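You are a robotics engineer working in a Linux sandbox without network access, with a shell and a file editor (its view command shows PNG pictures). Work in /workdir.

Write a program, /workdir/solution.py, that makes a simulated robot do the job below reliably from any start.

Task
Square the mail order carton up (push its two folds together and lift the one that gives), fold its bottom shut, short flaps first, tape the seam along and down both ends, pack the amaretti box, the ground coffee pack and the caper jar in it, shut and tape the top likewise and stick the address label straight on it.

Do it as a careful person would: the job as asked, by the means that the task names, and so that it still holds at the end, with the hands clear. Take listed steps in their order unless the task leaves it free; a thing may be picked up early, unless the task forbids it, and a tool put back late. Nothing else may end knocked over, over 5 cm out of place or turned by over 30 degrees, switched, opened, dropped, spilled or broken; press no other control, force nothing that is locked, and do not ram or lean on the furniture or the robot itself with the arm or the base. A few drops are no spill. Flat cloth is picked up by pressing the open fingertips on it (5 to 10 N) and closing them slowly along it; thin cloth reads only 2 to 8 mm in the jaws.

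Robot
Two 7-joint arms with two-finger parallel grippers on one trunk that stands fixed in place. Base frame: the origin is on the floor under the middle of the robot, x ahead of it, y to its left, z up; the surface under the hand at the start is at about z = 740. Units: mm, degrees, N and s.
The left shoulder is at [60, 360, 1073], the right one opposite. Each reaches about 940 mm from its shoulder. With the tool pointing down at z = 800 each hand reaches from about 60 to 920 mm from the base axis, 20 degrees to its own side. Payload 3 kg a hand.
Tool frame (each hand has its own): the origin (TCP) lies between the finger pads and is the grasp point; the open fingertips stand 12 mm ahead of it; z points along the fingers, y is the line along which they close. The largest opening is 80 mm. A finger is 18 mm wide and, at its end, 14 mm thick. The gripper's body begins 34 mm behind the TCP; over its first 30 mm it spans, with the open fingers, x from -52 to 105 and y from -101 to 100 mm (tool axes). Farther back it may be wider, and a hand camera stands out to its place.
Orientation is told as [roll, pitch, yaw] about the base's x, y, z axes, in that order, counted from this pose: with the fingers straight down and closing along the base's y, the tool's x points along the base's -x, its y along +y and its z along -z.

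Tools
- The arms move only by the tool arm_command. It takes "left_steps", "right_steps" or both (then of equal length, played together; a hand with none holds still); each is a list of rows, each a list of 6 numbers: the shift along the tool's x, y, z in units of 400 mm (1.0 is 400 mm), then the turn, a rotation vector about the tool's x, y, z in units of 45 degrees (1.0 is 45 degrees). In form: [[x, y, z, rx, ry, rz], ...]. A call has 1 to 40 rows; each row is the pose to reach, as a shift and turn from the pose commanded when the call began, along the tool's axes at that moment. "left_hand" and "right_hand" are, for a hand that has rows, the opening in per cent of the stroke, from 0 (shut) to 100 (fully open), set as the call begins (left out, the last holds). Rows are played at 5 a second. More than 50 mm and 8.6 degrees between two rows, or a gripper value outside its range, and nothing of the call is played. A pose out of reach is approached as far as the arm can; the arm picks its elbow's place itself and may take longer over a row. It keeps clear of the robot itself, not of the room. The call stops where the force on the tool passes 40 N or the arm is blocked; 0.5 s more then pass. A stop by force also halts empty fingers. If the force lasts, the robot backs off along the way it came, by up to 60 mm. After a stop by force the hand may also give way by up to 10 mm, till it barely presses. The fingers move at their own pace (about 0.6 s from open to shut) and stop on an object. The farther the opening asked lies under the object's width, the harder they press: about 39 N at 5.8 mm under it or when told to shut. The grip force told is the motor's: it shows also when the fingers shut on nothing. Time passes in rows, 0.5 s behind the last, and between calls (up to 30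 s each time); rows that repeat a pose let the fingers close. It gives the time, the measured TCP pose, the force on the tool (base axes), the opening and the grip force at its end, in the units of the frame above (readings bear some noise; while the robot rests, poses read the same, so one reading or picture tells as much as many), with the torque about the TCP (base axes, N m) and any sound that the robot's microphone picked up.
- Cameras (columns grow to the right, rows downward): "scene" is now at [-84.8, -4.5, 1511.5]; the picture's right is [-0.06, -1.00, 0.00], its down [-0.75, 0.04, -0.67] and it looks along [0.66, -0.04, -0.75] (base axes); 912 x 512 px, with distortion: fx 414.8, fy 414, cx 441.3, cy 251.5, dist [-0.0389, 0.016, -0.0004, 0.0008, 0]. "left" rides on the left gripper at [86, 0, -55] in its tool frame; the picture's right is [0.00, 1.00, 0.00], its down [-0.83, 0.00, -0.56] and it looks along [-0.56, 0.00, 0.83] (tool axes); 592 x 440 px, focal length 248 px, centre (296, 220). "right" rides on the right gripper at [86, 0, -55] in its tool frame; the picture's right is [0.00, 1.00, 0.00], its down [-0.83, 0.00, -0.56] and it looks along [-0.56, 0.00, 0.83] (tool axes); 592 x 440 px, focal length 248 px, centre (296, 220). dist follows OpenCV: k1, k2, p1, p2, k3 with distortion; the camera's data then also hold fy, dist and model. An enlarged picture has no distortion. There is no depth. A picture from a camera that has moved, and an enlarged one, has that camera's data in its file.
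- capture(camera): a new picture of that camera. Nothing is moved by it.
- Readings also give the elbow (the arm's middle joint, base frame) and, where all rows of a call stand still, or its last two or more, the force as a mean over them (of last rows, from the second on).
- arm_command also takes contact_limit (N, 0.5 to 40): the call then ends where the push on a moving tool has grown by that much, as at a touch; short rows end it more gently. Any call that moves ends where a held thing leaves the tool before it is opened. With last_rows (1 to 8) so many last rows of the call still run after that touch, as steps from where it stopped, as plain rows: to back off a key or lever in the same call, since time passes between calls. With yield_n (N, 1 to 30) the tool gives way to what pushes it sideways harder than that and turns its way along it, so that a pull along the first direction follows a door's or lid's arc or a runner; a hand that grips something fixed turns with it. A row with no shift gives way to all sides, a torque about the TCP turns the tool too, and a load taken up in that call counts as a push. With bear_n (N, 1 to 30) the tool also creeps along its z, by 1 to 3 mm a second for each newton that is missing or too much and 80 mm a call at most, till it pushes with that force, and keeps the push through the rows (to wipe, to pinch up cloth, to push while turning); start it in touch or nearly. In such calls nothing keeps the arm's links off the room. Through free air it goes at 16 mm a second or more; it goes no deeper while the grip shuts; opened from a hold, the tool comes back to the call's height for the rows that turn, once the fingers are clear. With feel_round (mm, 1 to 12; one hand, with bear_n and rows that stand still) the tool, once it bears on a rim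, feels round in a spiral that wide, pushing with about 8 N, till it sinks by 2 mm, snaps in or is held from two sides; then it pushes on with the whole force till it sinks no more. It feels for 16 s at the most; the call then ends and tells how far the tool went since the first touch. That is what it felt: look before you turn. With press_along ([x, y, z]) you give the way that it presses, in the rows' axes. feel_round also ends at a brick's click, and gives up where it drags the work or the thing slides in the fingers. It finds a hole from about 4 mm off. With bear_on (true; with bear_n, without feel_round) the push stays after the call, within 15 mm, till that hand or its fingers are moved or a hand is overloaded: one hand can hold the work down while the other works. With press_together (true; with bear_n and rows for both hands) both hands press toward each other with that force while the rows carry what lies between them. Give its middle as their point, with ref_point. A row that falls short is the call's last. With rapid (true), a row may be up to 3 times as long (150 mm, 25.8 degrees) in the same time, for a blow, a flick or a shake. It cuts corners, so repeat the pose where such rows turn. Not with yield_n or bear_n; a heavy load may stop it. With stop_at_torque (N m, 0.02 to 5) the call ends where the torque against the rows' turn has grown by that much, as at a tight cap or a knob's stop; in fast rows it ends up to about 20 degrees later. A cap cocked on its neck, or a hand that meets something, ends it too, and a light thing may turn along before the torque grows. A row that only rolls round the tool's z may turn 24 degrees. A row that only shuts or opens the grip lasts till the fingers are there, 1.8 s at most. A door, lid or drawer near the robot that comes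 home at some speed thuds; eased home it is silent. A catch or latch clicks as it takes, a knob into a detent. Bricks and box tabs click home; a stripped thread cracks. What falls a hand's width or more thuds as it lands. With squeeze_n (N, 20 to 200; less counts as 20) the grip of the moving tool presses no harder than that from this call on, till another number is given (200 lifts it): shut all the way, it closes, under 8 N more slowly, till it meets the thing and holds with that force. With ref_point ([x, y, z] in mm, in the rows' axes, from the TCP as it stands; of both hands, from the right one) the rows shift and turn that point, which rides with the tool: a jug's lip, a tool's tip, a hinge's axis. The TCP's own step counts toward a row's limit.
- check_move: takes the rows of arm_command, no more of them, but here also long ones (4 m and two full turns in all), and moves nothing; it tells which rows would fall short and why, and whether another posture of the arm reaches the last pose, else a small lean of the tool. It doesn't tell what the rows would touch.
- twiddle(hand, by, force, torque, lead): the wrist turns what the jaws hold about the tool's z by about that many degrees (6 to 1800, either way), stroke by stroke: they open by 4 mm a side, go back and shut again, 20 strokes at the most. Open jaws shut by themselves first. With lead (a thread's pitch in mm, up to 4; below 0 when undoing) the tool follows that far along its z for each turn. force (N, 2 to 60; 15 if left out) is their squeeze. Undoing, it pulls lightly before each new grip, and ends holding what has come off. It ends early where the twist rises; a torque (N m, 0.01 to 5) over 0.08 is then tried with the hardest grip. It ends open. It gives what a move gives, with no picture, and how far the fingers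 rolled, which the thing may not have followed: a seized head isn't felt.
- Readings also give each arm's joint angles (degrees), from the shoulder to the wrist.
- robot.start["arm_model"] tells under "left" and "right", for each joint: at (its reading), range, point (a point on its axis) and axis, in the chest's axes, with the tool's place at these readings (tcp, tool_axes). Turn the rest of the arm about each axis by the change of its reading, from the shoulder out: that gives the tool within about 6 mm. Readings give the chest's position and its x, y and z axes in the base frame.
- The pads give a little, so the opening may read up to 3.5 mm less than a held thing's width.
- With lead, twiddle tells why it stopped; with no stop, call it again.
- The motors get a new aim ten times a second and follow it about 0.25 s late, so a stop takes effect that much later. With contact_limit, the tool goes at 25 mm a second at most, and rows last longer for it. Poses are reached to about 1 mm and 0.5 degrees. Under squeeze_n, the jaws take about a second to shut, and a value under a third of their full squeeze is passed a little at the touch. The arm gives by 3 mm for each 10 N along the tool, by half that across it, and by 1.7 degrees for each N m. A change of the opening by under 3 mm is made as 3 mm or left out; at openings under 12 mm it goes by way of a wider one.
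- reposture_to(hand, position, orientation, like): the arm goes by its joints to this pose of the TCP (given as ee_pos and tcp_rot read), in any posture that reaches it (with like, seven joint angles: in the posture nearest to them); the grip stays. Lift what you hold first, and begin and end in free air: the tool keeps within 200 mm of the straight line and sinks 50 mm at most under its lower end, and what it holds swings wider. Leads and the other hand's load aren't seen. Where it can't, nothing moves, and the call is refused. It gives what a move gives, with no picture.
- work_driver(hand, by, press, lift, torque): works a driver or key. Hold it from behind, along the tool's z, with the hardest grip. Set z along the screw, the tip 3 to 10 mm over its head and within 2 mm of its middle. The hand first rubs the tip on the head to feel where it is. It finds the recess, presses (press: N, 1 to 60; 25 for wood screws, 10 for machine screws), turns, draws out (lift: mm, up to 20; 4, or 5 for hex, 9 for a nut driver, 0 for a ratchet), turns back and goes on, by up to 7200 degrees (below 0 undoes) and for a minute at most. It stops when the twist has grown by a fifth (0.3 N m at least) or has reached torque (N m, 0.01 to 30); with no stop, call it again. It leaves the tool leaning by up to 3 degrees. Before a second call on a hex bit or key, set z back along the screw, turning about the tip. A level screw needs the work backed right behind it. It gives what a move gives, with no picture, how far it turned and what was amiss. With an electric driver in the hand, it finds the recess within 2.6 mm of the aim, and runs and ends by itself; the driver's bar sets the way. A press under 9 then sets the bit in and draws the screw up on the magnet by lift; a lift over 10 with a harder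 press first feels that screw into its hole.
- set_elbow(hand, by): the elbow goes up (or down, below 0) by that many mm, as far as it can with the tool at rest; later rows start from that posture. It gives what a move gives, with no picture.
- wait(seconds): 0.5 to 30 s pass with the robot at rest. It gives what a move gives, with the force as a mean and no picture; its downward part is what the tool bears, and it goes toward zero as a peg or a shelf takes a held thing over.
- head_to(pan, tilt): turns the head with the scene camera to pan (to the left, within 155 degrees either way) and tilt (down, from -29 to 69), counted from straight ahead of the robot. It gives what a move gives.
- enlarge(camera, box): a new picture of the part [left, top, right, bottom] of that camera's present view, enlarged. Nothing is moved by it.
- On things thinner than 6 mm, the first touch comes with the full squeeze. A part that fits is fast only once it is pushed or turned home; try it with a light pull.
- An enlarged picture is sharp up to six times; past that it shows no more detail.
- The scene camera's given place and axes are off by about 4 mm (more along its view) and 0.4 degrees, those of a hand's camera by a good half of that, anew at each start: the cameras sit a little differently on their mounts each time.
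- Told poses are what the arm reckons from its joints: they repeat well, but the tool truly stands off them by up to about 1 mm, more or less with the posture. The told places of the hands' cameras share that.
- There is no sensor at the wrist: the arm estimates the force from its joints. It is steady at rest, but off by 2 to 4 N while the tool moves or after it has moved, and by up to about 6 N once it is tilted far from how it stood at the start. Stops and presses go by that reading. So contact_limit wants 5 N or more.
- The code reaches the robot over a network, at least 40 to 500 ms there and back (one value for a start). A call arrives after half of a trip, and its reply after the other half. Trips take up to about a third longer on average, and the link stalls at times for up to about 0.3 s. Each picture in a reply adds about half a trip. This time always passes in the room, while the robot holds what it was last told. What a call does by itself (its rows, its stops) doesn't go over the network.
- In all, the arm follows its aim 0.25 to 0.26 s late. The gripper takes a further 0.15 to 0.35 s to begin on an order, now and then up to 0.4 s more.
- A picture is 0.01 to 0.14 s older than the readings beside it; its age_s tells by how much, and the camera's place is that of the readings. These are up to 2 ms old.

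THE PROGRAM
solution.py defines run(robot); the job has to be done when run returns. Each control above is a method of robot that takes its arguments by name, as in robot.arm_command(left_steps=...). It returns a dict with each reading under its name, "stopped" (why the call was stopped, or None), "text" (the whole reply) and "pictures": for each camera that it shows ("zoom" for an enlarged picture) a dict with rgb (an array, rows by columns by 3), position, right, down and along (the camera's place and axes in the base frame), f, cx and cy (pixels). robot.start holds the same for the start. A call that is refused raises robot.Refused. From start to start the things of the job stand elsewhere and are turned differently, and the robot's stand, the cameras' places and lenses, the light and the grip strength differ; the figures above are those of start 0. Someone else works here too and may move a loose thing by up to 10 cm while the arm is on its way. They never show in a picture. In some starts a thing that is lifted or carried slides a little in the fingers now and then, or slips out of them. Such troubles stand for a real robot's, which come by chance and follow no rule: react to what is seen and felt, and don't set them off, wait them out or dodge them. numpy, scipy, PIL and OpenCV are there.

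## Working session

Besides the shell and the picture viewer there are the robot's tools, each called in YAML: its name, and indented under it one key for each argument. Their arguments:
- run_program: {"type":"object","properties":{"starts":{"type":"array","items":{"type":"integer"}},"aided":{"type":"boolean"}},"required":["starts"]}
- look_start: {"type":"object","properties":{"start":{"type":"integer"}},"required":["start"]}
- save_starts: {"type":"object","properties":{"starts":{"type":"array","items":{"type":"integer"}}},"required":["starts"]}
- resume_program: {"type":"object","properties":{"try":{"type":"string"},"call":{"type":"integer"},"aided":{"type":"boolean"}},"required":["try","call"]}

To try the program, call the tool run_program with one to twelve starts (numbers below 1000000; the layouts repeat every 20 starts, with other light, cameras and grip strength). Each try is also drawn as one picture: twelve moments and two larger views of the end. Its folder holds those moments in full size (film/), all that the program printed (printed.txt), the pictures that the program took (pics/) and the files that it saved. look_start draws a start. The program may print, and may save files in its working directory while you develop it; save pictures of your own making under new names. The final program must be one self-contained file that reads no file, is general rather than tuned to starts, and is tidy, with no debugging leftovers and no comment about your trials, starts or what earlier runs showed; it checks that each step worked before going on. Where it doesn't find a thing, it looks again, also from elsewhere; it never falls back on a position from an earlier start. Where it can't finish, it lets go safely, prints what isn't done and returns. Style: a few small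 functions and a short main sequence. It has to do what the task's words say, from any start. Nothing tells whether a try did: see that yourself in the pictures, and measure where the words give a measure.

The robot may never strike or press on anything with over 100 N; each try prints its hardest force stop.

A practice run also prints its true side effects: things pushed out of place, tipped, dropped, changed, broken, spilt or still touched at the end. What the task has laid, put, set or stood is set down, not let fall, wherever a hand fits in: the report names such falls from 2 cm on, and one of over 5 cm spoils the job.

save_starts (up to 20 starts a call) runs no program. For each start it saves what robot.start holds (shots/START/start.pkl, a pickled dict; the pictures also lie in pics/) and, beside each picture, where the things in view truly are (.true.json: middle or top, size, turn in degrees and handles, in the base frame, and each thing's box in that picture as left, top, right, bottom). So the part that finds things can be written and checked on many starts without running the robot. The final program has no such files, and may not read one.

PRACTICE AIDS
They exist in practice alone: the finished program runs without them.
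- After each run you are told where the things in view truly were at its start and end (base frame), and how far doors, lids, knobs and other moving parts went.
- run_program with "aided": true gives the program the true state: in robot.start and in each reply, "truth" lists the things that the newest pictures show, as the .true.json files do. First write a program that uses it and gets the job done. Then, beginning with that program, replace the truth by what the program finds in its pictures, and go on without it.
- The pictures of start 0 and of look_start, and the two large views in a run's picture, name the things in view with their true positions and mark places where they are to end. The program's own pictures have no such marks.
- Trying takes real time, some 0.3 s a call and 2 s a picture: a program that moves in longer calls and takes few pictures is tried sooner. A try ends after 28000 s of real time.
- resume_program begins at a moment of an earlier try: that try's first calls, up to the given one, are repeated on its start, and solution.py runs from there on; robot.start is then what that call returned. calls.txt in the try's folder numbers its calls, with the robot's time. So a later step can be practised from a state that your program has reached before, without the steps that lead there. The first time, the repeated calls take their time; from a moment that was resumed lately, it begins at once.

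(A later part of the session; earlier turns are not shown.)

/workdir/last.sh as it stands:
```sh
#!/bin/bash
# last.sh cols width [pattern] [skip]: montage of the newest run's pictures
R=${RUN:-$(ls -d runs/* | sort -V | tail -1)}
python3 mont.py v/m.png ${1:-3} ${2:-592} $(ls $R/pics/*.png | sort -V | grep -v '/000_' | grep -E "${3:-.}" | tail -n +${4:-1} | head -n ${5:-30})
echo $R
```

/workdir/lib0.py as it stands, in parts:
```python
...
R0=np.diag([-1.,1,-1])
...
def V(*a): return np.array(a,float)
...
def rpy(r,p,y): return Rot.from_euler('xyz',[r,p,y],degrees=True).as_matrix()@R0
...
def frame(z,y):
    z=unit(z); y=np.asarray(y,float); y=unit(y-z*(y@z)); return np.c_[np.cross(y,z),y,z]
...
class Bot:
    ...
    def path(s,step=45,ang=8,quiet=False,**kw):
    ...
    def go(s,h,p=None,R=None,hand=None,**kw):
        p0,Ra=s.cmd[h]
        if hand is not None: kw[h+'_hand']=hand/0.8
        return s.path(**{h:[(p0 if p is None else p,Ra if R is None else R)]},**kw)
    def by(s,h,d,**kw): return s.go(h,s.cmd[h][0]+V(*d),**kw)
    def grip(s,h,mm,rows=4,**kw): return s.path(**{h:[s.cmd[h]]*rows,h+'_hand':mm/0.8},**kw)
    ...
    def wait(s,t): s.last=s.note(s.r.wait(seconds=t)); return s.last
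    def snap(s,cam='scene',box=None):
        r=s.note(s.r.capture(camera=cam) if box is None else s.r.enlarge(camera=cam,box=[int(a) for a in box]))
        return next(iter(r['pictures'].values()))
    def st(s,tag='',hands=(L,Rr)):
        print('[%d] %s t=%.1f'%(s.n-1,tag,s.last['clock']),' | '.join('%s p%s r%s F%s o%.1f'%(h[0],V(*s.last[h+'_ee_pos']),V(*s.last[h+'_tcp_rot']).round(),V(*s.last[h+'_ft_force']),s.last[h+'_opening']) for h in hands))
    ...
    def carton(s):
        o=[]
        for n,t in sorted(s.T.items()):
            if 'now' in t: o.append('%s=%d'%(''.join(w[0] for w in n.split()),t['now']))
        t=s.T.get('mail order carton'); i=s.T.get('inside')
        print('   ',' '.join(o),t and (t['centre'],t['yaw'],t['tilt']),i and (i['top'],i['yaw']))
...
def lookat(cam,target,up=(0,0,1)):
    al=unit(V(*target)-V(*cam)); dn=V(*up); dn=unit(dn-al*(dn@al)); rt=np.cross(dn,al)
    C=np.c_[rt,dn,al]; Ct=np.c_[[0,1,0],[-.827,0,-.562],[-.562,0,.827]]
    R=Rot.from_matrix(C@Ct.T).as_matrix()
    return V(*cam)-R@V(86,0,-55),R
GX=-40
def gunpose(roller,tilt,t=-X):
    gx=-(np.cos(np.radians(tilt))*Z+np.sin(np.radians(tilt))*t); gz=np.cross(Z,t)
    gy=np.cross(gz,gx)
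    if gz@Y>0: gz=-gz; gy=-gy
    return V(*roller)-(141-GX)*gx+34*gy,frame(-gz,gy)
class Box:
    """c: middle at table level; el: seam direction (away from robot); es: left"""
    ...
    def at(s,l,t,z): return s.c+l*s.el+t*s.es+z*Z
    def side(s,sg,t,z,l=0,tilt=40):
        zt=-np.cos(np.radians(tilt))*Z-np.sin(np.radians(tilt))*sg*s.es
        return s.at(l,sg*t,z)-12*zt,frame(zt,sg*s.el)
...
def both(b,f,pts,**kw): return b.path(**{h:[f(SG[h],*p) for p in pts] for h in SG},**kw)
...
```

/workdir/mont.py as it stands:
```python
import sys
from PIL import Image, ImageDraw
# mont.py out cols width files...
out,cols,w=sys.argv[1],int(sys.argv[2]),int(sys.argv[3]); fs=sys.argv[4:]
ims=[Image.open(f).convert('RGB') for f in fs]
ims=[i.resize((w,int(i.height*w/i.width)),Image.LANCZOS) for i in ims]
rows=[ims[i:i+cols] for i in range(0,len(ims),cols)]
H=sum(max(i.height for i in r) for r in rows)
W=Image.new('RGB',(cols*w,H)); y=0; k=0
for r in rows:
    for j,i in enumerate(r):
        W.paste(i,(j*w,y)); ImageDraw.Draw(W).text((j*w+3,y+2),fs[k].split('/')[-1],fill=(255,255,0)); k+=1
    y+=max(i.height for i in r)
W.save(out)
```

View /workdir/runs/037_start9/film.png

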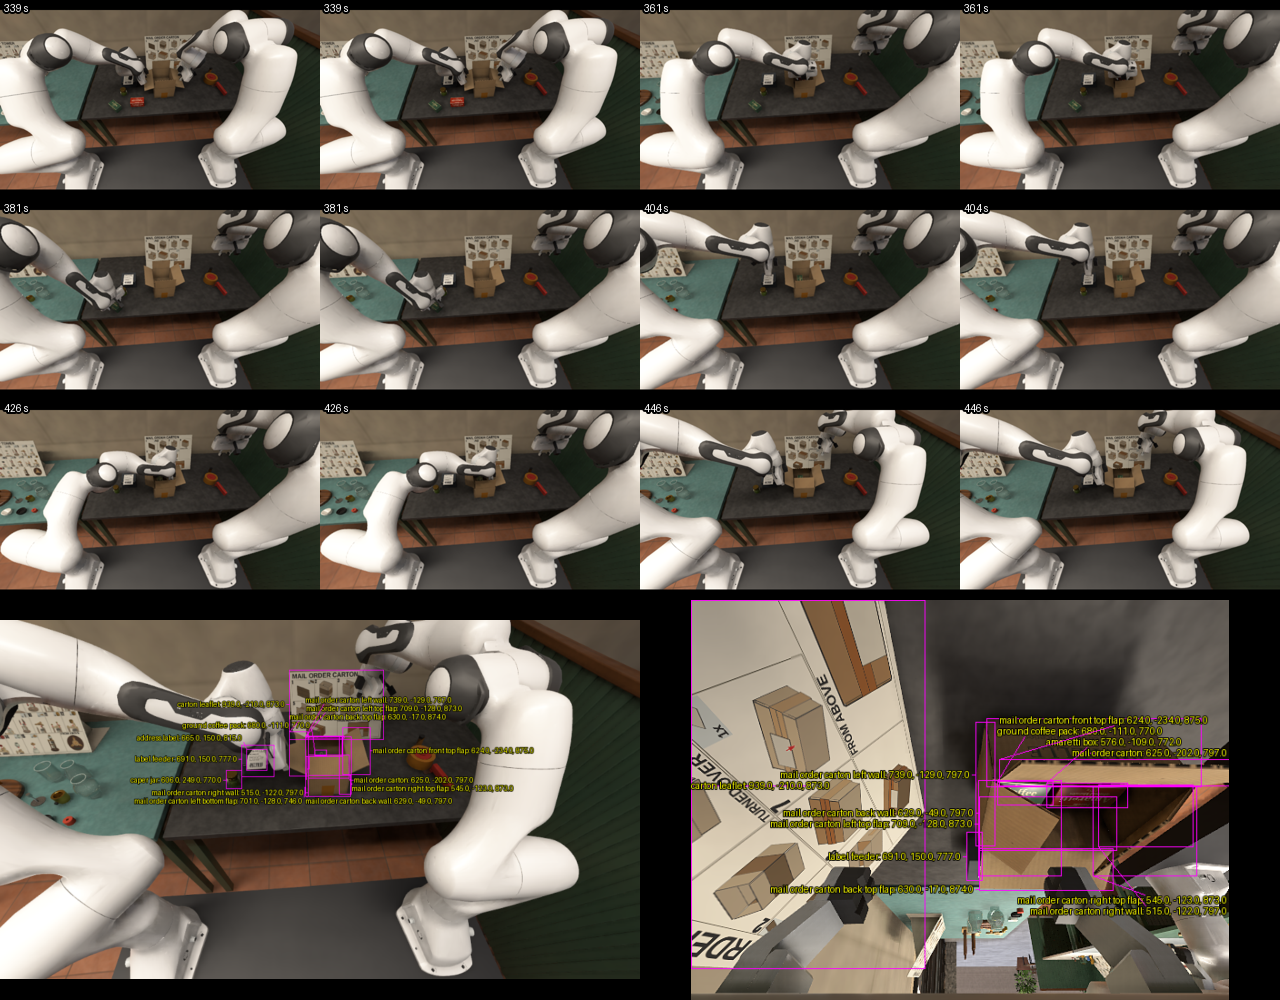

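```bash
cd /workdir
cat lib0.py - > solution.py <<'E'
def run(robot):
    b=Bot(robot)
    def look(tag='',h=(L,Rr)): b.st(tag,h); b.snap('scene',(330,110,610,330)); b.carton()
    B=Box((628,-124),1)
    b.go(L,(576,191,900),R0,hand=76)
    for i in range(2):
        b.snap(L); c=b.T['caper jar']['centre']; print(c); b.go(L,(c[0],c[1],850-20*i),step=20)
    p=V(c[0],c[1],800); b.go(L,p,step=6); b.grip(L,0,8,squeeze_n=20); b.by(L,(0,0,30),step=10); b.st('held',[L]); w=b.last['left_opening']
    q=B.at(0,-43,69); R2=rpy(0,0,-89)
    b.path(left=[(V(*p[:2],970),R0),(V(q[0],q[1]+150,970),R2),(V(*q[:2],970),R2),(V(*q[:2],880),R2)])
    b.go(L,q,step=6); look('down',[L])
    b.grip(L,w+8,5); b.go(L,V(*q[:2],880),step=12);b.go(L,V(*q[:2],970)); b.go(L,B.at(-50,230,240),rpy(0,0,-90))
    look('packed'); print(b.T.get('caper jar'))
    def P(sg,l,z,t=3,tilt=18):
        p,R=B.side(sg,t,108+z,-sg*l,tilt); return p-sg*54*B.el,R
    both(b,P,[(135,130,120)],left_hand=100,right_hand=100); both(b,P,[(135,110),(130,42)],step=20)
    both(b,P,[(90,46),(70,31),(62,10),(64,-12)],step=6); look('down')
    both(b,P,[(62,30),(90,100),(90,130,150)],step=20); look('free')
    R=rpy(0,0,-89)
    b.go(L,B.at(0,35,220),R,hand=0); b.go(Rr,*B.side(-1,190,200))
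    b.go(L,B.at(0,35,130),step=15)
    for z in (90,80,77,74):
        b.go(L,B.at(0,35,z),step=4); look('hold',[L])
        if b.last['left_ft_force'][2]>20: break
    def arc(ph,be=40):
        r=max(45,56-.25*max(ph,0))
        ph=np.radians(ph); n=2+9*abs(np.cos(np.radians(be)+ph)); return (76.5-r*np.sin(ph)+n*np.cos(ph),112+r*np.cos(ph)+n*np.sin(ph))
    b.path(right=[B.side(-1,175,130),B.side(-1,*arc(-70))],step=12); look('under')
    for a in (-30,0,20,40,60):
        b.path(right=[B.side(-1,*arc(k)) for k in range(a-20,a+1,5)],step=6); look(str(a))
        if b.last['stopped']: return
E
```

```text
(no output)
```

resume_program:
  try: "037_start9"
  call: 268
  aided: true

```text
start 9: the program ran to its end; ended at 472 s after 45 calls; force stops 0; side effects: parcel back top is still touched; parcel front top is still touched; parcel left top is still touched; parcel right top is still touched; ground coffee pack was let fall 2 cm into its place; picture: runs/038_start9/film.png
truly, at the start (base frame, mm): mail order carton middle [560.0, -135.0, 742.0], turned -90.0 degrees; amaretti box middle [468.0, 77.0, 765.0], turned 88.0 degrees; mail order carton inside top [510.0, -135.0, 818.0], turned -90.0 degrees; ground coffee pack middle [444.0, 243.0, 762.0], turned -133.0 degrees; caper jar middle [576.0, 191.0, 770.0], turned 104.0 degrees; address label middle [665.0, 150.0, 815.0], turned -90.0 degrees; label feeder middle [691.0, 150.0, 777.0], turned -90.0 degrees; mail order carton back bottom flap middle [466.0, -285.0, 751.0], turned to 0.0 degrees (shut 90.0, open 0.0); mail order carton back wall middle [560.0, -285.0, 751.0], turned to 178.0 degrees (shut 90.0, open 0.0); mail order carton front bottom flap middle [466.0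, -135.0, 742.0], turned to 0.0 degrees (shut 90.0, open 0.0); mail order carton left bottom flap middle [470.0, -100.0, 748.0], turned to 0.0 degrees (shut 90.0, open 0.0); mail order carton left wall middle [560.0, -100.0, 748.0], turned to 2.0 degrees (shut 90.0, open 0.0); mail order carton back top flap middle [654.0, -285.0, 751.0], turned to 0.0 degrees (shut 90.0, open 0.0); mail order carton front top flap middle [654.0, -135.0, 742.0], turned to 0.0 degrees (shut 90.0, open 0.0); mail order carton left top flap middle [650.0, -100.0, 748.0], turned to 0.0 degrees (shut 90.0, open 0.0)
truly, at the end (base frame, mm): mail order carton middle [633.0, -202.0, 797.0], turned -179.0 degrees; ground coffee pack middle [684.0, -108.0, 770.0], turned 177.0 degrees; caper jar middle [635.0, -174.0, 774.0], turned 11.0 degrees; address label middle [665.0, 150.0, 815.0], turned -90.0 degrees; mail order carton front top flap middle [633.0, -172.0, 876.0], turned to 52.8 degrees (shut 90.0, open 0.0); mail order carton back wall middle [631.0, -48.0, 797.0], turned to 90.3 degrees (shut 90.0, open 0.0); mail order carton back bottom flap middle [631.0, -87.0, 742.0], turned to 90.3 degrees (shut 90.0, open 0.0); mail order carton right top flap middle [558.0, -126.0, 849.0], turned to 90.1 degrees (shut 90.0, open 0.0); mail order carton back top flap middle [630.0, -11.0, 861.0], turned to -77.6 degrees (shut 90.0, open 0.0); mail order carton left bottom flap middle [706.0, -124.0, 746.0], turned to 90.0 degrees (shut 90.0, open 0.0); mail order carton right wall middle [520.0, -126.0, 797.0], turned to 89.7 degrees (shut 90.0, open 0.0); mail order carton left wall middle [744.0, -124.0, 797.0], turned to 89.7 degrees (shut 90.0, open 0.0); label feeder middle [691.0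, 150.0, 777.0], turned -90.0 degrees; carton leaflet middle [939.0, -210.0, 873.0], turned -90.0 degrees; red tape gun middle [634.0, -565.0, 769.0], turned 10.0 degrees
truly, parts that move: mail order carton back bottom flap turns from 90 (shut) to 0 (open) degrees: 0 at the start, 0 to 90.6 on the way, 90.3 at the end; mail order carton back wall turns from 90 (shut) to 0 (open) degrees: 178 at the start, 90.3 to 178 on the way, 90.3 at the end; mail order carton front bottom flap turns from 90 (shut) to 0 (open) degrees: 0 at the start, 0 to 90.5 on the way, 90.3 at the end; mail order carton left bottom flap turns from 90 (shut) to 0 (open) degrees: 0 at the start, 0 to 99.1 on the way, 90 at the end; mail order carton left wall turns from 90 (shut) to 0 (open) degrees: 2 at the start, 2 to 89.7 on the way, 89.7 at the end; mail order carton back top flap turns from 90 (shut) to 0 (open) degrees: 0 at the start, -87.6 to 0 on the way, -77.6 at the end; mail order carton front top flap turns from 90 (shut) to 0 (open) degrees: 0 at the start, -77.9 to 52.8 on the way, 52.8 at the end; mail order carton left top flap turns from 90 (shut) to 0 (open) degrees: 0 at the start, -1.2 to 108.6 on the way, 90.2 at the end
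6] o80.1
    bbf=90 btf=-55 bw=90 fbf=90 ftf=-55 lbf=90 ltf=55 lw=89 rtf=58 rw=89 ([633.0, -202.0, 797.0], -179.0, 90) None
[26] hold t=455.1 l p[629.2 -88.9 830.9] r[  0.   0. -89.] F[-1.5  0.6  5.9] o0.0
    bbf=90 btf=-64 bw=90 fbf=90 ftf=-55 lbf=90 ltf=79 lw=89 rtf=79 rw=89 ([633.0, -202.0, 797.0], -179.0, 90) None
[28] hold t=456.5 l p[629.2 -89.1 822. ] r[  0.   0. -89.] F[-2.7  0.6  5.7] o0.0
    bbf=90 btf=-72 bw=90 fbf=90 ftf=-55 lbf=90 ltf=86 lw=89 rtf=86 rw=89 ([633.0, -202.0, 797.0], -179.0, 90) None
[30] hold t=457.5 l p[629.2 -89.2 818.9] r[  0.   0. -89.] F[-2.7 -0.5  5.9] o0.0
    bbf=90 btf=-75 bw=90 fbf=90 ftf=-55 lbf=90 ltf=88 lw=89 rtf=88 rw=89 ([633.0, -202.0, 797.0], -179.0, 90) None
[32] hold t=458.6 l p[628.9 -88.7 816.7] r[  0.   0. -89.] F[-0.2 -0.5  8.8] o0.0
    bbf=90 btf=-77 bw=90 fbf=90 ftf=-55 lbf=90 ltf=90 lw=89 rtf=90 rw=89 ([633.0, -202.0, 797.0], -179.0, 90) None
[34] under t=461.4 l p[628.9 -88.7 816.7] r[  0.   0. -89.] F[-0.4 -1.3  8.2] o0.0 | r p[ 630.4 -264.6  871.1] r[  0. -40.  91.] F[-3.1  1.8 -0.3] o80.1
    bbf=90 btf=-77 bw=90 fbf=90 ftf=-55 lbf=90 ltf=90 lw=89 rtf=90 rw=89 ([633.0, -202.0, 797.0], -179.0, 90) None
[36] -30 t=463.9 l p[628.8 -88.7 816.7] r[  0.   0. -89.] F[-0.1 -1.1  8.1] o0.0 | r p[ 629.8 -245.7  903.9] r[  0. -40.  91.] F[-0.1 -1.2 -2. ] o80.1
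    bbf=90 btf=-77 bw=90 fbf=90 ftf=-30 lbf=90 ltf=90 lw=89 rtf=90 rw=89 ([633.0, -202.0, 797.0], -179.0, 90) None
[38] 0 t=465.9 l p[628.8 -88.7 816.7] r[  0.   0. -89.] F[ 0.  -1.1  8.1] o0.0 | r p[ 629.6 -217.6  917.2] r[  0. -40.  91.] F[-0.1 -1.7 -2.2] o80.1
    bbf=90 btf=-77 bw=90 fbf=90 ftf=0 lbf=90 ltf=90 lw=89 rtf=90 rw=89 ([633.0, -202.0, 797.0], -179.0, 90) None
[40] 20 t=467.7 l p[628.8 -88.7 816.7] r[  0.   0. -89.] F[-0.2 -1.1  8. ] o0.0 | r p[ 629.1 -197.5  911.1] r[  0. -40.  91.] F[-3.1 -1.3 -0.2] o80.1
    bbf=90 btf=-77 bw=90 fbf=90 ftf=20 lbf=90 ltf=90 lw=89 rtf=90 rw=89 ([633.0, -202.0, 797.0], -179.0, 90) None
[42] 40 t=469.5 l p[628.8 -88.7 816.7] r[  0.   0. -89.] F[-0.1 -1.1  8.1] o0.0 | r p[ 629.1 -182.   900.1] r[ -0. -40.  91.] F[-0.8 -0.7  2.8] o80.1
    bbf=90 btf=-77 bw=90 fbf=90 ftf=40 lbf=90 ltf=90 lw=89 rtf=90 rw=89 ([633.0, -202.0, 797.0], -179.0, 90) None
[44] 60 t=471.3 l p[628.8 -88.7 816.7] r[  0.   0. -89.] F[ 0.4 -1.1  7.9] o0.0 | r p[ 629.1 -173.9  891.7] r[ -0. -40.  91.] F[-3.8 -5.3 10.5] o80.1
    bbf=90 btf=-77 bw=90 fbf=90 ftf=52 lbf=90 ltf=90 lw=89 rtf=90 rw=89 ([633.0, -202.0, 797.0], -179.0, 90) None
```

```bash
cd /workdir
cat >> lib0.py <<'E'
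def larc(ph,be=40):
    r=max(45,56-.25*max(ph,0))
    ph=np.radians(ph); n=2+9*abs(np.cos(np.radians(be)+ph)); return (76.5-r*np.sin(ph)+n*np.cos(ph),r*np.cos(ph)+n*np.sin(ph))
def gun_grip(g):
    R=rpy(0,0,g['yaw']); return V(*g['centre'])-GX*R[:,0]-16*R[:,1],R
def fetch_gun(b,g):
    p,R=gun_grip(g)
    b.go(Rr,p+250*Z,R,hand=52); b.go(Rr,p+30*Z); b.go(Rr,p,step=10); b.grip(Rr,0,5,squeeze_n=200); b.by(Rr,(0,0,60),step=10); b.by(Rr,(0,0,200))
def return_gun(b,g):
    p,R=gun_grip(g)
    b.go(Rr,p+250*Z,R); b.go(Rr,p+30*Z); b.go(Rr,p+1*Z,step=4); b.grip(Rr,52); b.by(Rr,(0,0,60),step=15); b.by(Rr,(0,0,200))
def tape(b,B,H,look):
    Rh=B.R@R0
    b.go(L,B.at(-70,0,H+130),Rh,hand=76); b.go(L,B.at(-70,0,H+80)); b.go(L,B.at(-70,0,H+60),step=6)
    for ph in (50,60,70,80,90):
        a=np.radians(ph); s=76.5-60*np.sin(a)+2*np.cos(a); z=60*np.cos(a)+2*np.sin(a)+12
        b.go(L,B.at(-70,0,H+z-(3 if ph==90 else 0)),hand=2*s,step=4)
    look('hold')
    def G(l,z,t,s=0): return gunpose(B.at(l,s,H+1.8+z),t,-B.el)
    def mv(*pts,**kw): return b.path(right=[G(*p) for p in pts],**kw)
    mv((100,90,30,-250),(150,10,10,-150),(150,-20,0,-60),(145,-45,0)); mv((128,-45,0),step=5); look('near')
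    for l in (124,121,119):
        mv((l,-45,0),step=2); b.wait(.5); b.st('l%d'%l,[Rr])
        if b.last['right_ft_force']@B.el>3: break
    mv((l,0,0),step=5); mv(*[(110+10*np.cos(a),10*np.sin(a),np.degrees(a)/9) for a in np.radians([30,60,90])],step=3); mv((70,10,10),step=5); look('top')
    b.by(L,(0,0,30),step=5); b.by(L,(0,170,60),hand=80,step=25)
    mv((0,10,10),(-80,10,15),step=5); look('top2')
    R=B.R@frame((0,-0.64,-.77),X)
    b.go(L,B.at(30,90,H+62),R); b.go(L,B.at(30,60,H+27),step=10); b.go(L,B.at(30,60,H+10),step=2)
    mv((-110,10,12),(-116,8,12),(-120,3,12),(-120,-3,12),(-118,-9,15),step=4); look('round')
    mv((-118,-13,25),(-117.5,-18,35),(-117,-25,44),step=4,ang=3); mv((-117,-50,44),step=5); look('down')
    for t in (36,30,24):
        a=np.radians(t); mv((-105-max(12,25*np.cos(a)-13*np.sin(a)),-50,t),step=4,ang=2); b.st('t%d'%t,[Rr])
    b.by(Rr,-20*B.el,step=4); b.by(Rr,(-10,-70,20),step=10); look('off')
    b.by(L,(0,20,30),step=8); b.by(L,(0,100,60)); b.by(Rr,(0,-150,60))
E
cat lib0.py - > solution.py <<'E'
def run(robot):
    b=Bot(robot)
    def look(tag='',h=(L,Rr)): b.st(tag,h); b.snap('scene',(370,130,570,320)); b.carton()
    B=Box((628,-124),1); R=rpy(0,0,-89)
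    def A(sg,k): t,z=larc(k); return B.side(sg,t,112+z)
    b.cmd[L]=(B.at(0,35,74),R); b.cmd[Rr]=A(-1,40)
    b.go(L,B.at(0,45,100),step=6); b.go(L,B.at(0,55,220),step=15); look('holder out')
    b.path(right=[A(-1,k) for k in range(45,86,5)],step=6); look('A85')
    b.go(L,*B.side(1,190,200),hand=80); b.path(left=[B.side(1,175,130),A(1,-70)],step=12)
    b.path(left=[A(1,k) for k in range(-65,89,6)],step=6); look('B')
    both(b,A,[(88,)],step=4)
    both(b,A,[(a,) for a in range(80,19,-10)],step=12); both(b,B.side,[(130,230)],step=20); look('free')
    B=Box((631,-125),1)
    g={'centre':(634,-566,769),'yaw':10}
    b.go(L,B.at(-70,100,260),R0)
    fetch_gun(b,g); tape(b,B,112,look); return_gun(b,g); look('end')
    b.go(L,(570,150,900),R0); b.snap(L); b.snap('scene',(330,190,430,280))
E
sed -i "s/b.last\['right_ft_force'\]@B.el/V(*b.last['right_ft_force'])@B.el/" lib0.py solution.py
```

```text
(no output)
```

resume_program:
  try: "038_start9"
  call: 310
  aided: true

```text
start 9: the program ran to its end; ended at 603 s after 73 calls; force stops 0; side effects: ground coffee pack was let fall 2 cm into its place; picture: runs/039_start9/film.png
truly, at the start (base frame, mm): mail order carton middle [560.0, -135.0, 742.0], turned -90.0 degrees; amaretti box middle [468.0, 77.0, 765.0], turned 88.0 degrees; mail order carton inside top [510.0, -135.0, 818.0], turned -90.0 degrees; ground coffee pack middle [444.0, 243.0, 762.0], turned -133.0 degrees; caper jar middle [576.0, 191.0, 770.0], turned 104.0 degrees; address label middle [665.0, 150.0, 815.0], turned -90.0 degrees; label feeder middle [691.0, 150.0, 777.0], turned -90.0 degrees; mail order carton back bottom flap middle [466.0, -285.0, 751.0], turned to 0.0 degrees (shut 90.0, open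 0.0); mail order carton back wall middle [560.0, -285.0, 751.0], turned to 178.0 degrees (shut 90.0, open 0.0); mail order carton front bottom flap middle [466.0, -135.0, 742.0], turned to 0.0 degrees (shut 90.0, open 0.0); mail order carton left bottom flap middle [470.0, -100.0, 748.0], turned to 0.0 degrees (shut 90.0, open 0.0); mail order carton left wall middle [560.0, -100.0, 748.0], turned to 2.0 degrees (shut 90.0, open 0.0); mail order carton back top flap middle [654.0, -285.0, 751.0], turned to 0.0 degrees (shut 90.0, open 0.0); mail order carton front top flap middle [654.0, -135.0, 742.0], turned to 0.0 degrees (shut 90.0, open 0.0); mail order carton left top flap middle [650.0, -100.0, 748.0], turned to 0.0 degrees (shut 90.0, open 0.0)
truly, at the end (base frame, mm): mail order carton middle [629.0, -190.0, 797.0], turned 178.0 degrees; address label middle [665.0, 150.0, 815.0], turned -90.0 degrees; label feeder middle [691.0, 150.0, 777.0], turned -90.0 degrees; mail order carton back wall middle [633.0, -37.0, 797.0], turned to 90.3 degrees (shut 90.0, open 0.0); mail order carton back top flap middle [632.0, -75.0, 853.0], turned to 90.3 degrees (shut 90.0, open 0.0); mail order carton right top flap middle [557.0, -111.0, 849.0], turned to 90.0 degrees (shut 90.0, open 0.0); red tape gun middle [634.0, -565.0, 769.0], turned 10.0 degrees; mail order carton back bottom flap middle [632.0, -75.0, 742.0], turned to 90.0 degrees (shut 90.0, open 0.0); mail order carton right wall middle [519.0, -110.0, 797.0], turned to 89.7 degrees (shut 90.0, open 0.0); mail order carton right bottom flap middle [557.0, -111.0, 745.0], turned to 89.7 degrees (shut 90.0, open 0.0); mail order carton front top flap middle [630.0, -152.0, 853.0], turned to 90.3 degrees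 (shut 90.0, open 0.0); mail order carton left wall middle [743.0, -117.0, 797.0], turned to 89.7 degrees (shut 90.0, open 0.0); mail order carton front bottom flap middle [630.0, -152.0, 742.0], turned to 90.0 degrees (shut 90.0, open 0.0)
truly, parts that move: mail order carton back bottom flap turns from 90 (shut) to 0 (open) degrees: 0 at the start, 0 to 90.4 on the way, 90 at the end; mail order carton back wall turns from 90 (shut) to 0 (open) degrees: 178 at the start, 90.3 to 178 on the way, 90.3 at the end; mail order carton front bottom flap turns from 90 (shut) to 0 (open) degrees: 0 at the start, 0 to 90.4 on the way, 90 at the end; mail order carton left bottom flap turns from 90 (shut) to 0 (open) degrees: 0 at the start, 0 to 91.2 on the way, 89.7 at the end; mail order carton left wall turns from 90 (shut) to 0 (open) degrees: 2 at the start, 2 to 89.7 on the way, 89.7 at the end; mail order carton back top flap turns from 90 (shut) to 0 (open) degrees: 0 at the start, -77.6 to 90.3 on the way, 90.3 at the end; mail order carton front top flap turns from 90 (shut) to 0 (open) degrees: 0 at the start, -77.9 to 90.3 on the way, 90.3 at the end; mail order carton left top flap turns from 90 (shut) to 0 (open) degrees: 0 at the start, -1.2 to 108.6 on the way, 90 at the end
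.1 | r p[ 792.6 -122.6  989.8] r[ 35.  90. -54.] F[-1.9 -0.7 -5.2] o21.9
    bbf=90 btf=87 bw=90 fbf=90 ftf=83 lbf=89 ltf=89 lw=89 rbf=89 rtf=89 rw=89 ([625.0, -189.0, 797.0], 176.0, 90) ([630.0, -113.0, 748.0], 176.0)
[34] l124 t=528.6 r p[ 788.8 -121.9  990. ] r[ 57.  90. -32.] F[-0.4 -0.5 -5.4] o21.9
[36] l121 t=530.8 r p[ 786.3 -122.8  990.1] r[ 76.  89. -13.] F[ 0.6 -0.1 -5.2] o21.9
[38] l119 t=532.7 r p[ 785.  -123.1  990.1] r[ 79.  89. -10.] F[ 1.7  0.4 -5.4] o21.9
[41] top t=542.1 l p[ 562.9 -126.8  866.7] r[-0. -0.  1.] F[ 1.4 -1.3  6.1] o33.6 | r p[ 702.6 -123.2 1051.7] r[90. 80.  1.] F[-1.3  1.9  4.2] o22.2
    bbf=90 btf=90 bw=90 fbf=90 ftf=90 lbf=89 ltf=90 lw=89 rbf=89 rtf=90 rw=89 ([626.0, -193.0, 797.0], 177.0, 90) ([629.0, -116.0, 748.0], 177.0)
[45] top2 t=553.8 l p[561.9  43.3 953. ] r[ 0. -0.  1.] F[-1.   0.2  0.5] o80.1 | r p[ 536.9 -126.4 1050.9] r[89. 75.  0.] F[-0.2  1.1  4.9] o21.9
    bbf=90 btf=90 bw=90 fbf=90 ftf=90 lbf=89 ltf=90 lw=89 rbf=89 rtf=90 rw=89 ([626.0, -193.0, 797.0], 177.0, 90) ([629.0, -116.0, 748.0], 177.0)
[50] round t=564.9 l p[661.4 -63.9 869.5] r[  0. -40. -89.] F[-2.7  3.2 16.6] o80.1 | r p[ 496.9 -126.9 1028.1] r[89. 77.  1.] F[-6.2 -0.4 -5.3] o22.2
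    bbf=90 btf=90 bw=90 fbf=90 ftf=90 lbf=89 ltf=90 lw=89 rbf=89 rtf=90 rw=89 ([626.0, -193.0, 797.0], 177.0, 90) ([629.0, -116.0, 748.0], 177.0)
[53] down t=572.7 l p[664.4 -63.2 869.4] r[  0. -40. -88.] F[ 3.   1.4 15.9] o79.5 | r p[ 410.9 -128.7  957.4] r[90. 48.  1.] F[-7.2 -0.1 -2.1] o22.2
    bbf=90 btf=90 bw=90 fbf=90 ftf=90 lbf=89 ltf=90 lw=89 rbf=89 rtf=90 rw=89 ([631.0, -192.0, 797.0], 178.0, 90) ([633.0, -116.0, 748.0], 178.0)
[55] t36 t=574.9 r p[ 431.8 -128.3  969.7] r[90. 56.  1.] F[-8.3  1.4 -2.9] o22.2
[56] t30 t=576.5 r p[ 445.9 -127.6  978.1] r[89. 62.  1.] F[-11.9   1.1   3.3] o22.2
[57] t24 t=578.1 r p[ 462.  -127.1  985.3] r[90. 68.  2.] F[-12.7   0.5   8.4] o22.8
[59] off t=582.0 l p[664.4 -63.2 869.4] r[  0. -40. -88.] F[ 2.8  2.3 16.1] o79.5 | r p[ 435.6 -198.8 1002.9] r[90. 66.  1.] F[-4.2  2.3 -4.3] o22.8
    bbf=90 btf=90 bw=90 fbf=90 ftf=90 lbf=89 ltf=90 lw=89 rbf=89 rtf=90 rw=89 ([631.0, -192.0, 797.0], 178.0, 90) ([633.0, -116.0, 748.0], 178.0)
[69] end t=598.9 l p[660.8  55.1 951.8] r[  0. -39. -89.] F[-0.7 -0.2 -0.4] o80.1 | r p[ 597.6 -588.9 1029.5] r[-0.  0. 10.] F[-2.1 -0.1  0.1] o51.9
    bbf=90 btf=90 bw=90 fbf=90 ftf=90 lbf=89 ltf=90 lw=89 rbf=89 rtf=90 rw=89 ([629.0, -190.0, 797.0], 178.0, 90) ([631.0, -114.0, 748.0], 178.0)
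```

```bash
cd /workdir; head -16 runs/039_start9/printed.txt | cut -c1-220; ./last.sh 4 480
```

```text
[2] holder out t=473.6 l p[628.  -69.5 959.6] r[  0.   0. -89.] F[-0.8  0.4  0.4] o0.0 | r p[ 629.2 -181.9  900. ] r[ -0. -40.  91.] F[-0.5 -0.2  2.9] o80.1
    bbf=90 btf=-55 bw=90 fbf=90 ftf=40 lbf=89 ltf=86 lw=89 rbf=89 rtf=85 rw=89 ([633.0, -202.0, 797.0], -179.0, 90) ([632.0, -125.0, 748.0], -179.0)
[4] A85 t=476.2 l p[627.9 -69.8 959.5] r[  0.   0. -89.] F[-0.9  0.4  0.6] o0.0 | r p[ 629.  -166.2  875.3] r[ -0. -40.  91.] F[-0.5 -2.6  5.4] o80.1
    bbf=90 btf=-55 bw=90 fbf=90 ftf=81 lbf=89 ltf=89 lw=89 rbf=89 rtf=89 rw=89 ([633.0, -202.0, 797.0], -179.0, 90) ([632.0, -125.0, 748.0], -179.0)
[8] B t=488.9 l p[628.7 -83.  874.3] r[ -0. -40. -89.] F[-0.2  5.6  6.1] o80.1 | r p[ 629.1 -165.2  874.1] r[ -0. -40.  91.] F[-2.4 -2.4  4.6] o79.8
    bbf=90 btf=82 bw=90 fbf=90 ftf=83 lbf=89 ltf=89 lw=89 rbf=89 rtf=89 rw=89 ([633.0, -201.0, 797.0], -179.0, 90) ([632.0, -125.0, 748.0], -179.0)
[12] free t=493.6 l p[627.   13.3 978.5] r[  0. -40. -89.] F[-0.2  0.4 -0.5] o80.1 | r p[ 630.1 -261.6  978.5] r[  0. -40.  91.] F[-2.1  2.9 -1.6] o80.1
    bbf=90 btf=32 bw=90 fbf=90 ftf=36 lbf=89 ltf=85 lw=89 rbf=89 rtf=85 rw=89 ([633.0, -201.0, 797.0], -179.0, 90) ([632.0, -125.0, 748.0], -179.0)
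[28] hold t=519.5 l p[ 563.2 -126.7  871.5] r[-0. -0.  1.] F[-5.9  5.1 17.8] o35.1 | r p[ 597.3 -589.1 1029.4] r[ 0. -0. 10.] F[-0.6  1.6 -4.5] o21.9
    bbf=90 btf=86 bw=90 fbf=90 ftf=82 lbf=89 ltf=89 lw=89 rbf=89 rtf=89 rw=89 ([625.0, -189.0, 797.0], 176.0, 90) ([630.0, -113.0, 748.0], 176.0)
[31] near t=526.3 l p[ 563.2 -126.8  870.6] r[-1. -0.  1.] F[-4.2  4.6 16. ] o35.1 | r p[ 792.6 -122.6  989.8] r[ 35.  90. -54.] F[-1.9 -0.7 -5.2] o21.9
    bbf=90 btf=87 bw=90 fbf=90 ftf=83 lbf=89 ltf=89 lw=89 rbf=89 rtf=89 rw=89 ([625.0, -189.0, 797.0], 176.0, 90) ([630.0, -113.0, 748.0], 176.0)
[34] l124 t=528.6 r p[ 788.8 -121.9  990. ] r[ 57.  90. -32.] F[-0.4 -0.5 -5.4] o21.9
[36] l121 t=530.8 r p[ 786.3 -122.8  990.1] r[ 76.  89. -13.] F[ 0.6 -0.1 -5.2] o21.9
[38] l119 t=532.7 r p[ 785.  -123.1  990.1] r[ 79.  89. -10.] F[ 1.7  0.4 -5.4] o21.9
[41] top t=542.1 l p[ 562.9 -126.8  866.7] r[-0. -0.  1.] F[ 1.4 -1.3  6.1] o33.6 | r p[ 702.6 -123.2 1051.7] r[90. 80.  1.] F[-1.3  1.9  4.2] o22.2
runs/039_start9
```

View /workdir/v/m.png

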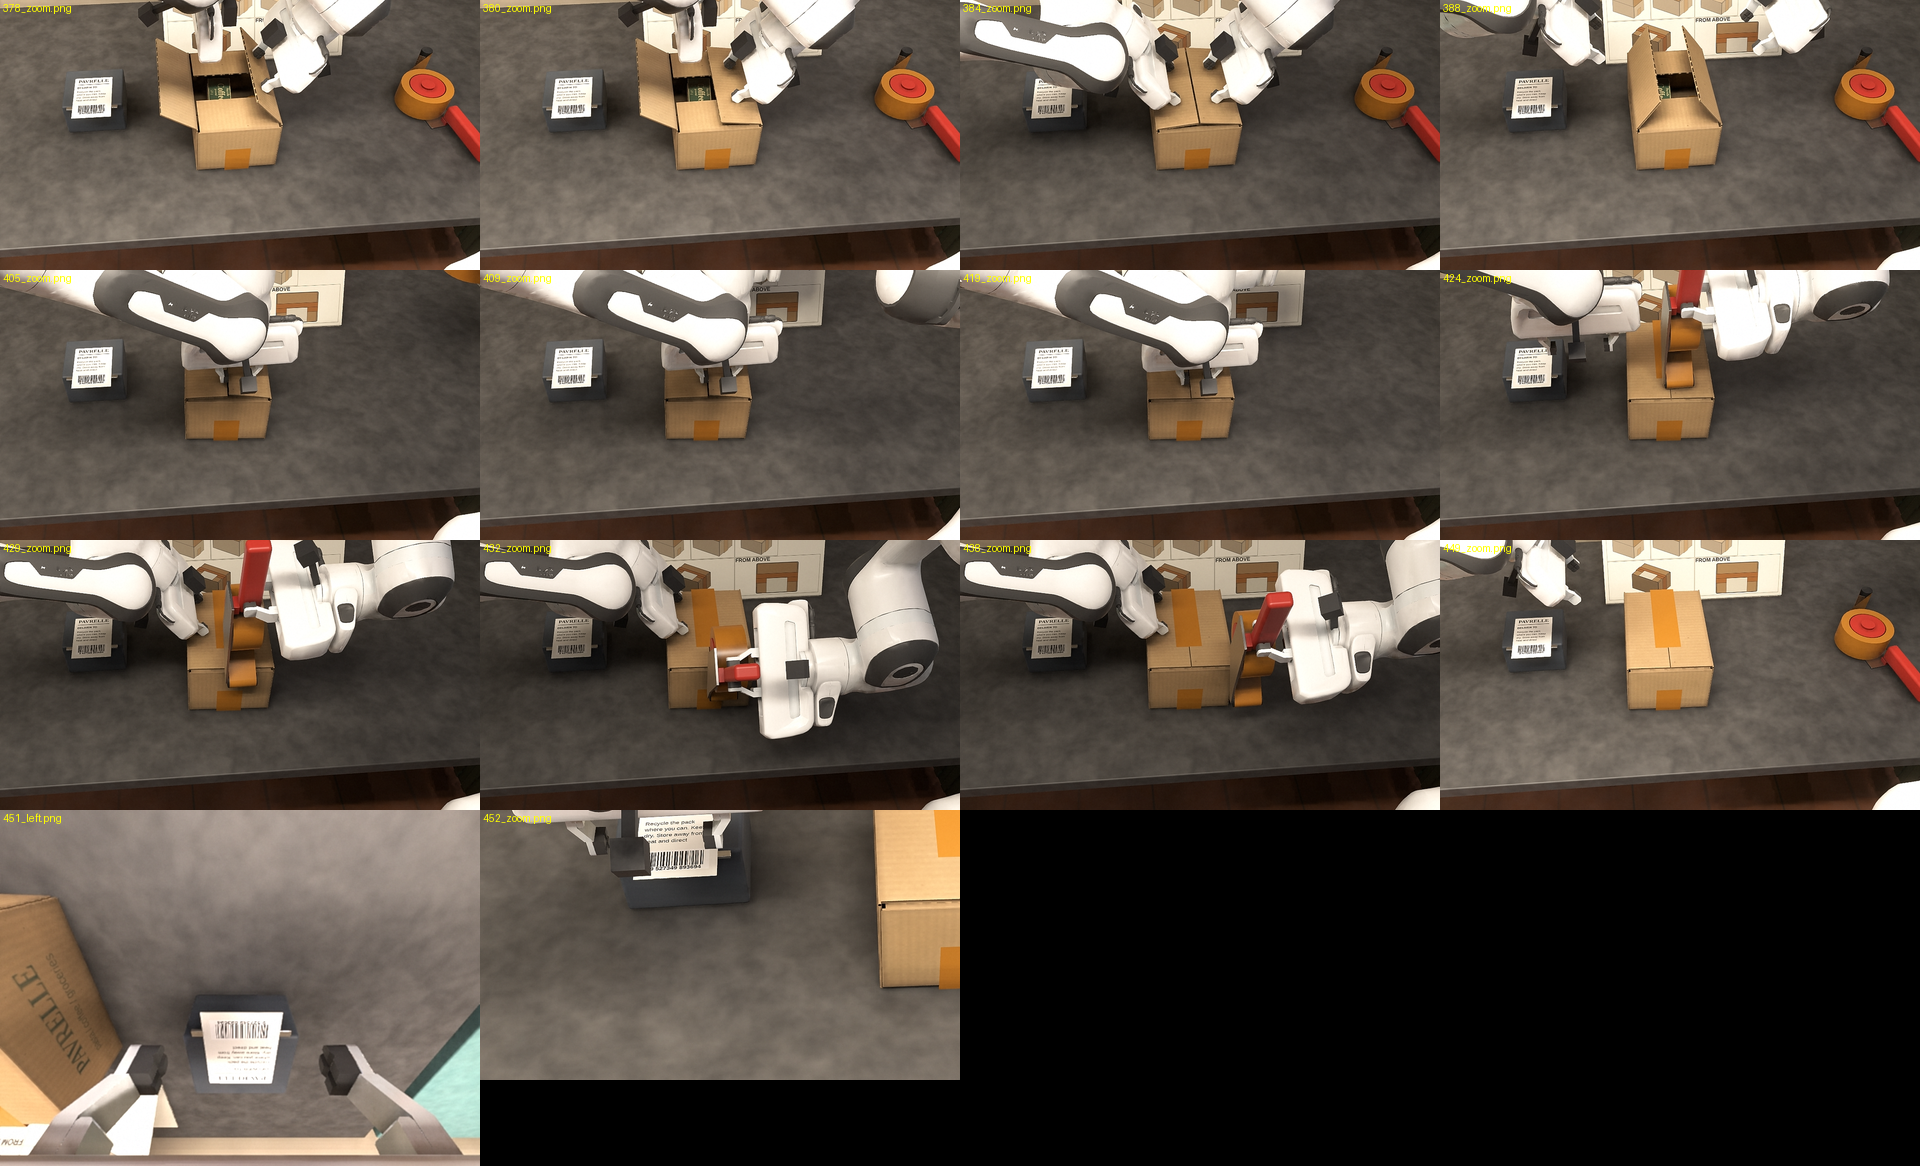

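```bash
cd /workdir; python3 - <<'E'
from PIL import Image
fs=['424','429','432','438','449']
ims=[Image.open(f'runs/039_start9/pics/{f}_zoom.png') for f in fs]
print(ims[0].size)
w,h=ims[0].size
ims=[i.crop((int(w*.33),0,int(w*.72),int(h*.72))).resize((int(w*.39*1.1),int(h*.72*1.1)),Image.LANCZOS) for i in ims]
W=Image.new('RGB',(ims[0].width*5,ims[0].height))
for k,i in enumerate(ims): W.paste(i,(k*i.width,0))
W.save('v/m.png')
E
grep -n -i "sound\|micro\|heard" runs/039_start9/printed.txt | head
```

```text
(912, 514)
```

View /workdir/v/m.png

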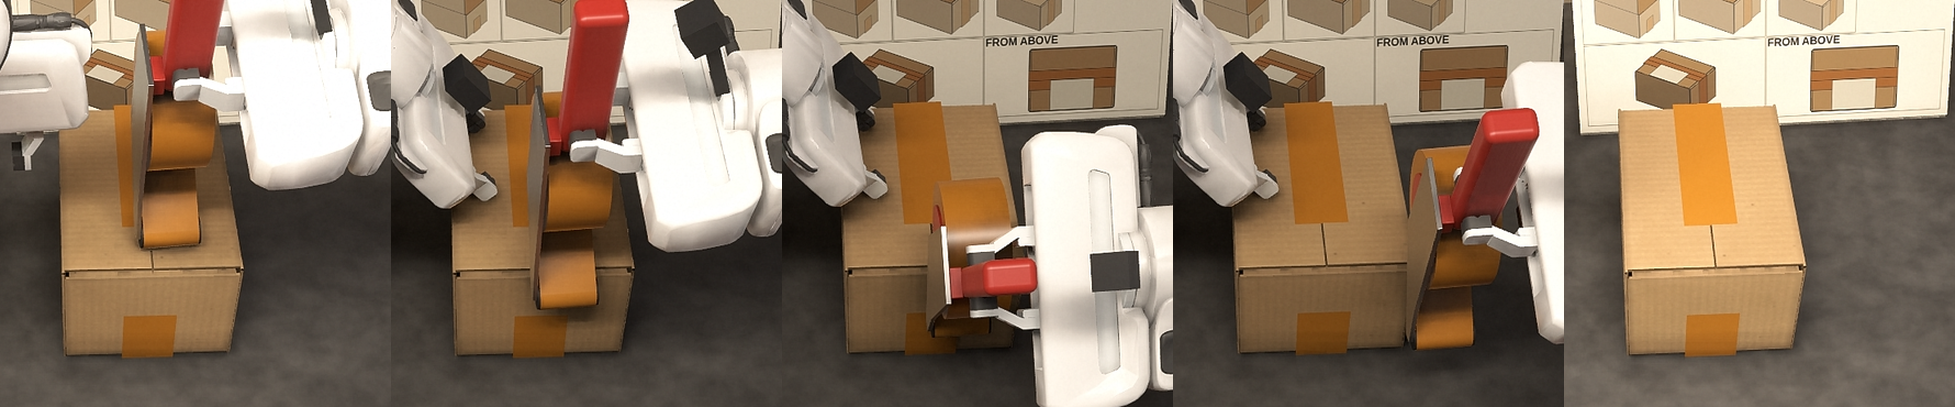

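```bash
cd /workdir; cat lib0.py - > solution.py <<'E'
def run(robot):
    b=Bot(robot)
    b.go(L,(560,150,1000),R0)
    b.snap('scene',(420,60,590,190))
    z=V(np.cos(np.radians(50)),0,-np.sin(np.radians(50)))
    b.go(L,(540,150,880),frame(z,Y)); b.snap(L); b.snap(L,(196,100,396,250))
    b.go(L,(560,300,1000),R0)
    b.go(L,*lookat((640,330,850),(640,150,800),up=(0,0,-1))); b.snap(L,(146,110,446,330)); b.st()
E
python3 - <<'E'
import sys; sys.path.insert(0,'/workdir')
from lib0 import *
print(lookat((640,330,850),(640,150,800),up=(0,0,-1)),lookat((640,330,850),(640,150,800)))
E
grep -n "" runs/039_start9/calls.txt | tail -3
```

```text
(array([640. , 250.4, 786.1]), array([[ 0. , -1. ,  0. ],
       [ 0.3,  0. , -0.9],
       [ 0.9,  0. ,  0.3]])) (array([640. , 228.8, 863.6]), array([[ 0. ,  1. , -0. ],
       [ 0.8, -0. , -0.6],
       [-0.6,  0. , -0.8]]))
381:381 602.2 s arm_command
382:382 602.3 s capture
383:383 602.5 s enlarge
```

```bash
cd /workdir; sed -i 's/lookat((640,330,850),(640,150,800),up=(0,0,-1))/lookat((640,340,835),(640,150,800))/' solution.py
```

```text
(no output)
```

resume_program:
  try: "039_start9"
  call: 381
  aided: true

```text
start 9: the program ran to its end; ended at 615 s after 8 calls; force stops 0; side effects: ground coffee pack was let fall 2 cm into its place; picture: runs/040_start9/film.png
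truly, at the start (base frame, mm): mail order carton middle [560.0, -135.0, 742.0], turned -90.0 degrees; amaretti box middle [468.0, 77.0, 765.0], turned 88.0 degrees; mail order carton inside top [510.0, -135.0, 818.0], turned -90.0 degrees; ground coffee pack middle [444.0, 243.0, 762.0], turned -133.0 degrees; caper jar middle [576.0, 191.0, 770.0], turned 104.0 degrees; address label middle [665.0, 150.0, 815.0], turned -90.0 degrees; label feeder middle [691.0, 150.0, 777.0], turned -90.0 degrees; mail order carton back bottom flap middle [466.0, -285.0, 751.0], turned to 0.0 degrees (shut 90.0, open 0.0); mail order carton back wall middle [560.0, -285.0, 751.0], turned to 178.0 degrees (shut 90.0, open 0.0); mail order carton front bottom flap middle [466.0, -135.0, 742.0], turned to 0.0 degrees (shut 90.0, open 0.0); mail order carton left bottom flap middle [470.0, -100.0, 748.0], turned to 0.0 degrees (shut 90.0, open 0.0); mail order carton left wall middle [560.0, -100.0, 748.0], turned to 2.0 degrees (shut 90.0, open 0.0); mail order carton back top flap middle [654.0, -285.0, 751.0], turned to 0.0 degrees (shut 90.0, open 0.0); mail order carton front top flap middle [654.0, -135.0, 742.0], turned to 0.0 degrees (shut 90.0, open 0.0); mail order carton left top flap middle [650.0, -100.0, 748.0], turned to 0.0 degrees (shut 90.0, open 0.0)
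truly, at the end (base frame, mm): mail order carton middle [629.0, -190.0, 797.0], turned 178.0 degrees; address label middle [665.0, 150.0, 815.0], turned -90.0 degrees; label feeder middle [691.0, 150.0, 777.0], turned -90.0 degrees; red tape gun middle [634.0, -565.0, 769.0], turned 10.0 degrees; mail order carton back wall middle [633.0, -37.0, 797.0], turned to 90.3 degrees (shut 90.0, open 0.0); mail order carton back top flap middle [632.0, -75.0, 853.0], turned to 90.3 degrees (shut 90.0, open 0.0); mail order carton back bottom flap middle [632.0, -75.0, 742.0], turned to 90.0 degrees (shut 90.0, open 0.0); mail order carton right top flap middle [557.0, -111.0, 849.0], turned to 90.0 degrees (shut 90.0, open 0.0); mail order carton right wall middle [519.0, -110.0, 797.0], turned to 89.7 degrees (shut 90.0, open 0.0); mail order carton left wall middle [743.0, -117.0, 797.0], turned to 89.7 degrees (shut 90.0, open 0.0); mail order carton front top flap middle [630.0, -152.0, 853.0], turned to 90.3 degrees (shut 90.0, open 0.0); mail order carton front bottom flap middle [630.0, -152.0, 742.0], turned to 90.0 degrees (shut 90.0, open 0.0)
truly, parts that move: mail order carton back bottom flap turns from 90 (shut) to 0 (open) degrees: 0 at the start, 0 to 90 on the way, 90 at the end; mail order carton back wall turns from 90 (shut) to 0 (open) degrees: 178 at the start, 90.3 to 178 on the way, 90.3 at the end; mail order carton front bottom flap turns from 90 (shut) to 0 (open) degrees: 0 at the start, 0 to 90 on the way, 90 at the end; mail order carton left bottom flap turns from 90 (shut) to 0 (open) degrees: 0 at the start, 0 to 90 on the way, 89.7 at the end; mail order carton left wall turns from 90 (shut) to 0 (open) degrees: 2 at the start, 2 to 89.7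 on the way, 89.7 at the end; mail order carton back top flap turns from 90 (shut) to 0 (open) degrees: 0 at the start, -77.6 to 90.3 on the way, 90.3 at the end; mail order carton front top flap turns from 90 (shut) to 0 (open) degrees: 0 at the start, 0 to 90.3 on the way, 90.3 at the end; mail order carton left top flap turns from 90 (shut) to 0 (open) degrees: 0 at the start, 0 to 90.1 on the way, 90 at the end
[8]  t=614.6 l p[640.2 239.7 857. ] r[ -0. -45. -90.] F[1.3 1.5 0. ] o80.1 | r p[ 597.7 -589.  1030.3] r[-0.  0. 10.] F[0.3 0.7 1.3] o51.9
```

```bash
cd /workdir; ./last.sh 2 850
```

```text
runs/040_start9
```

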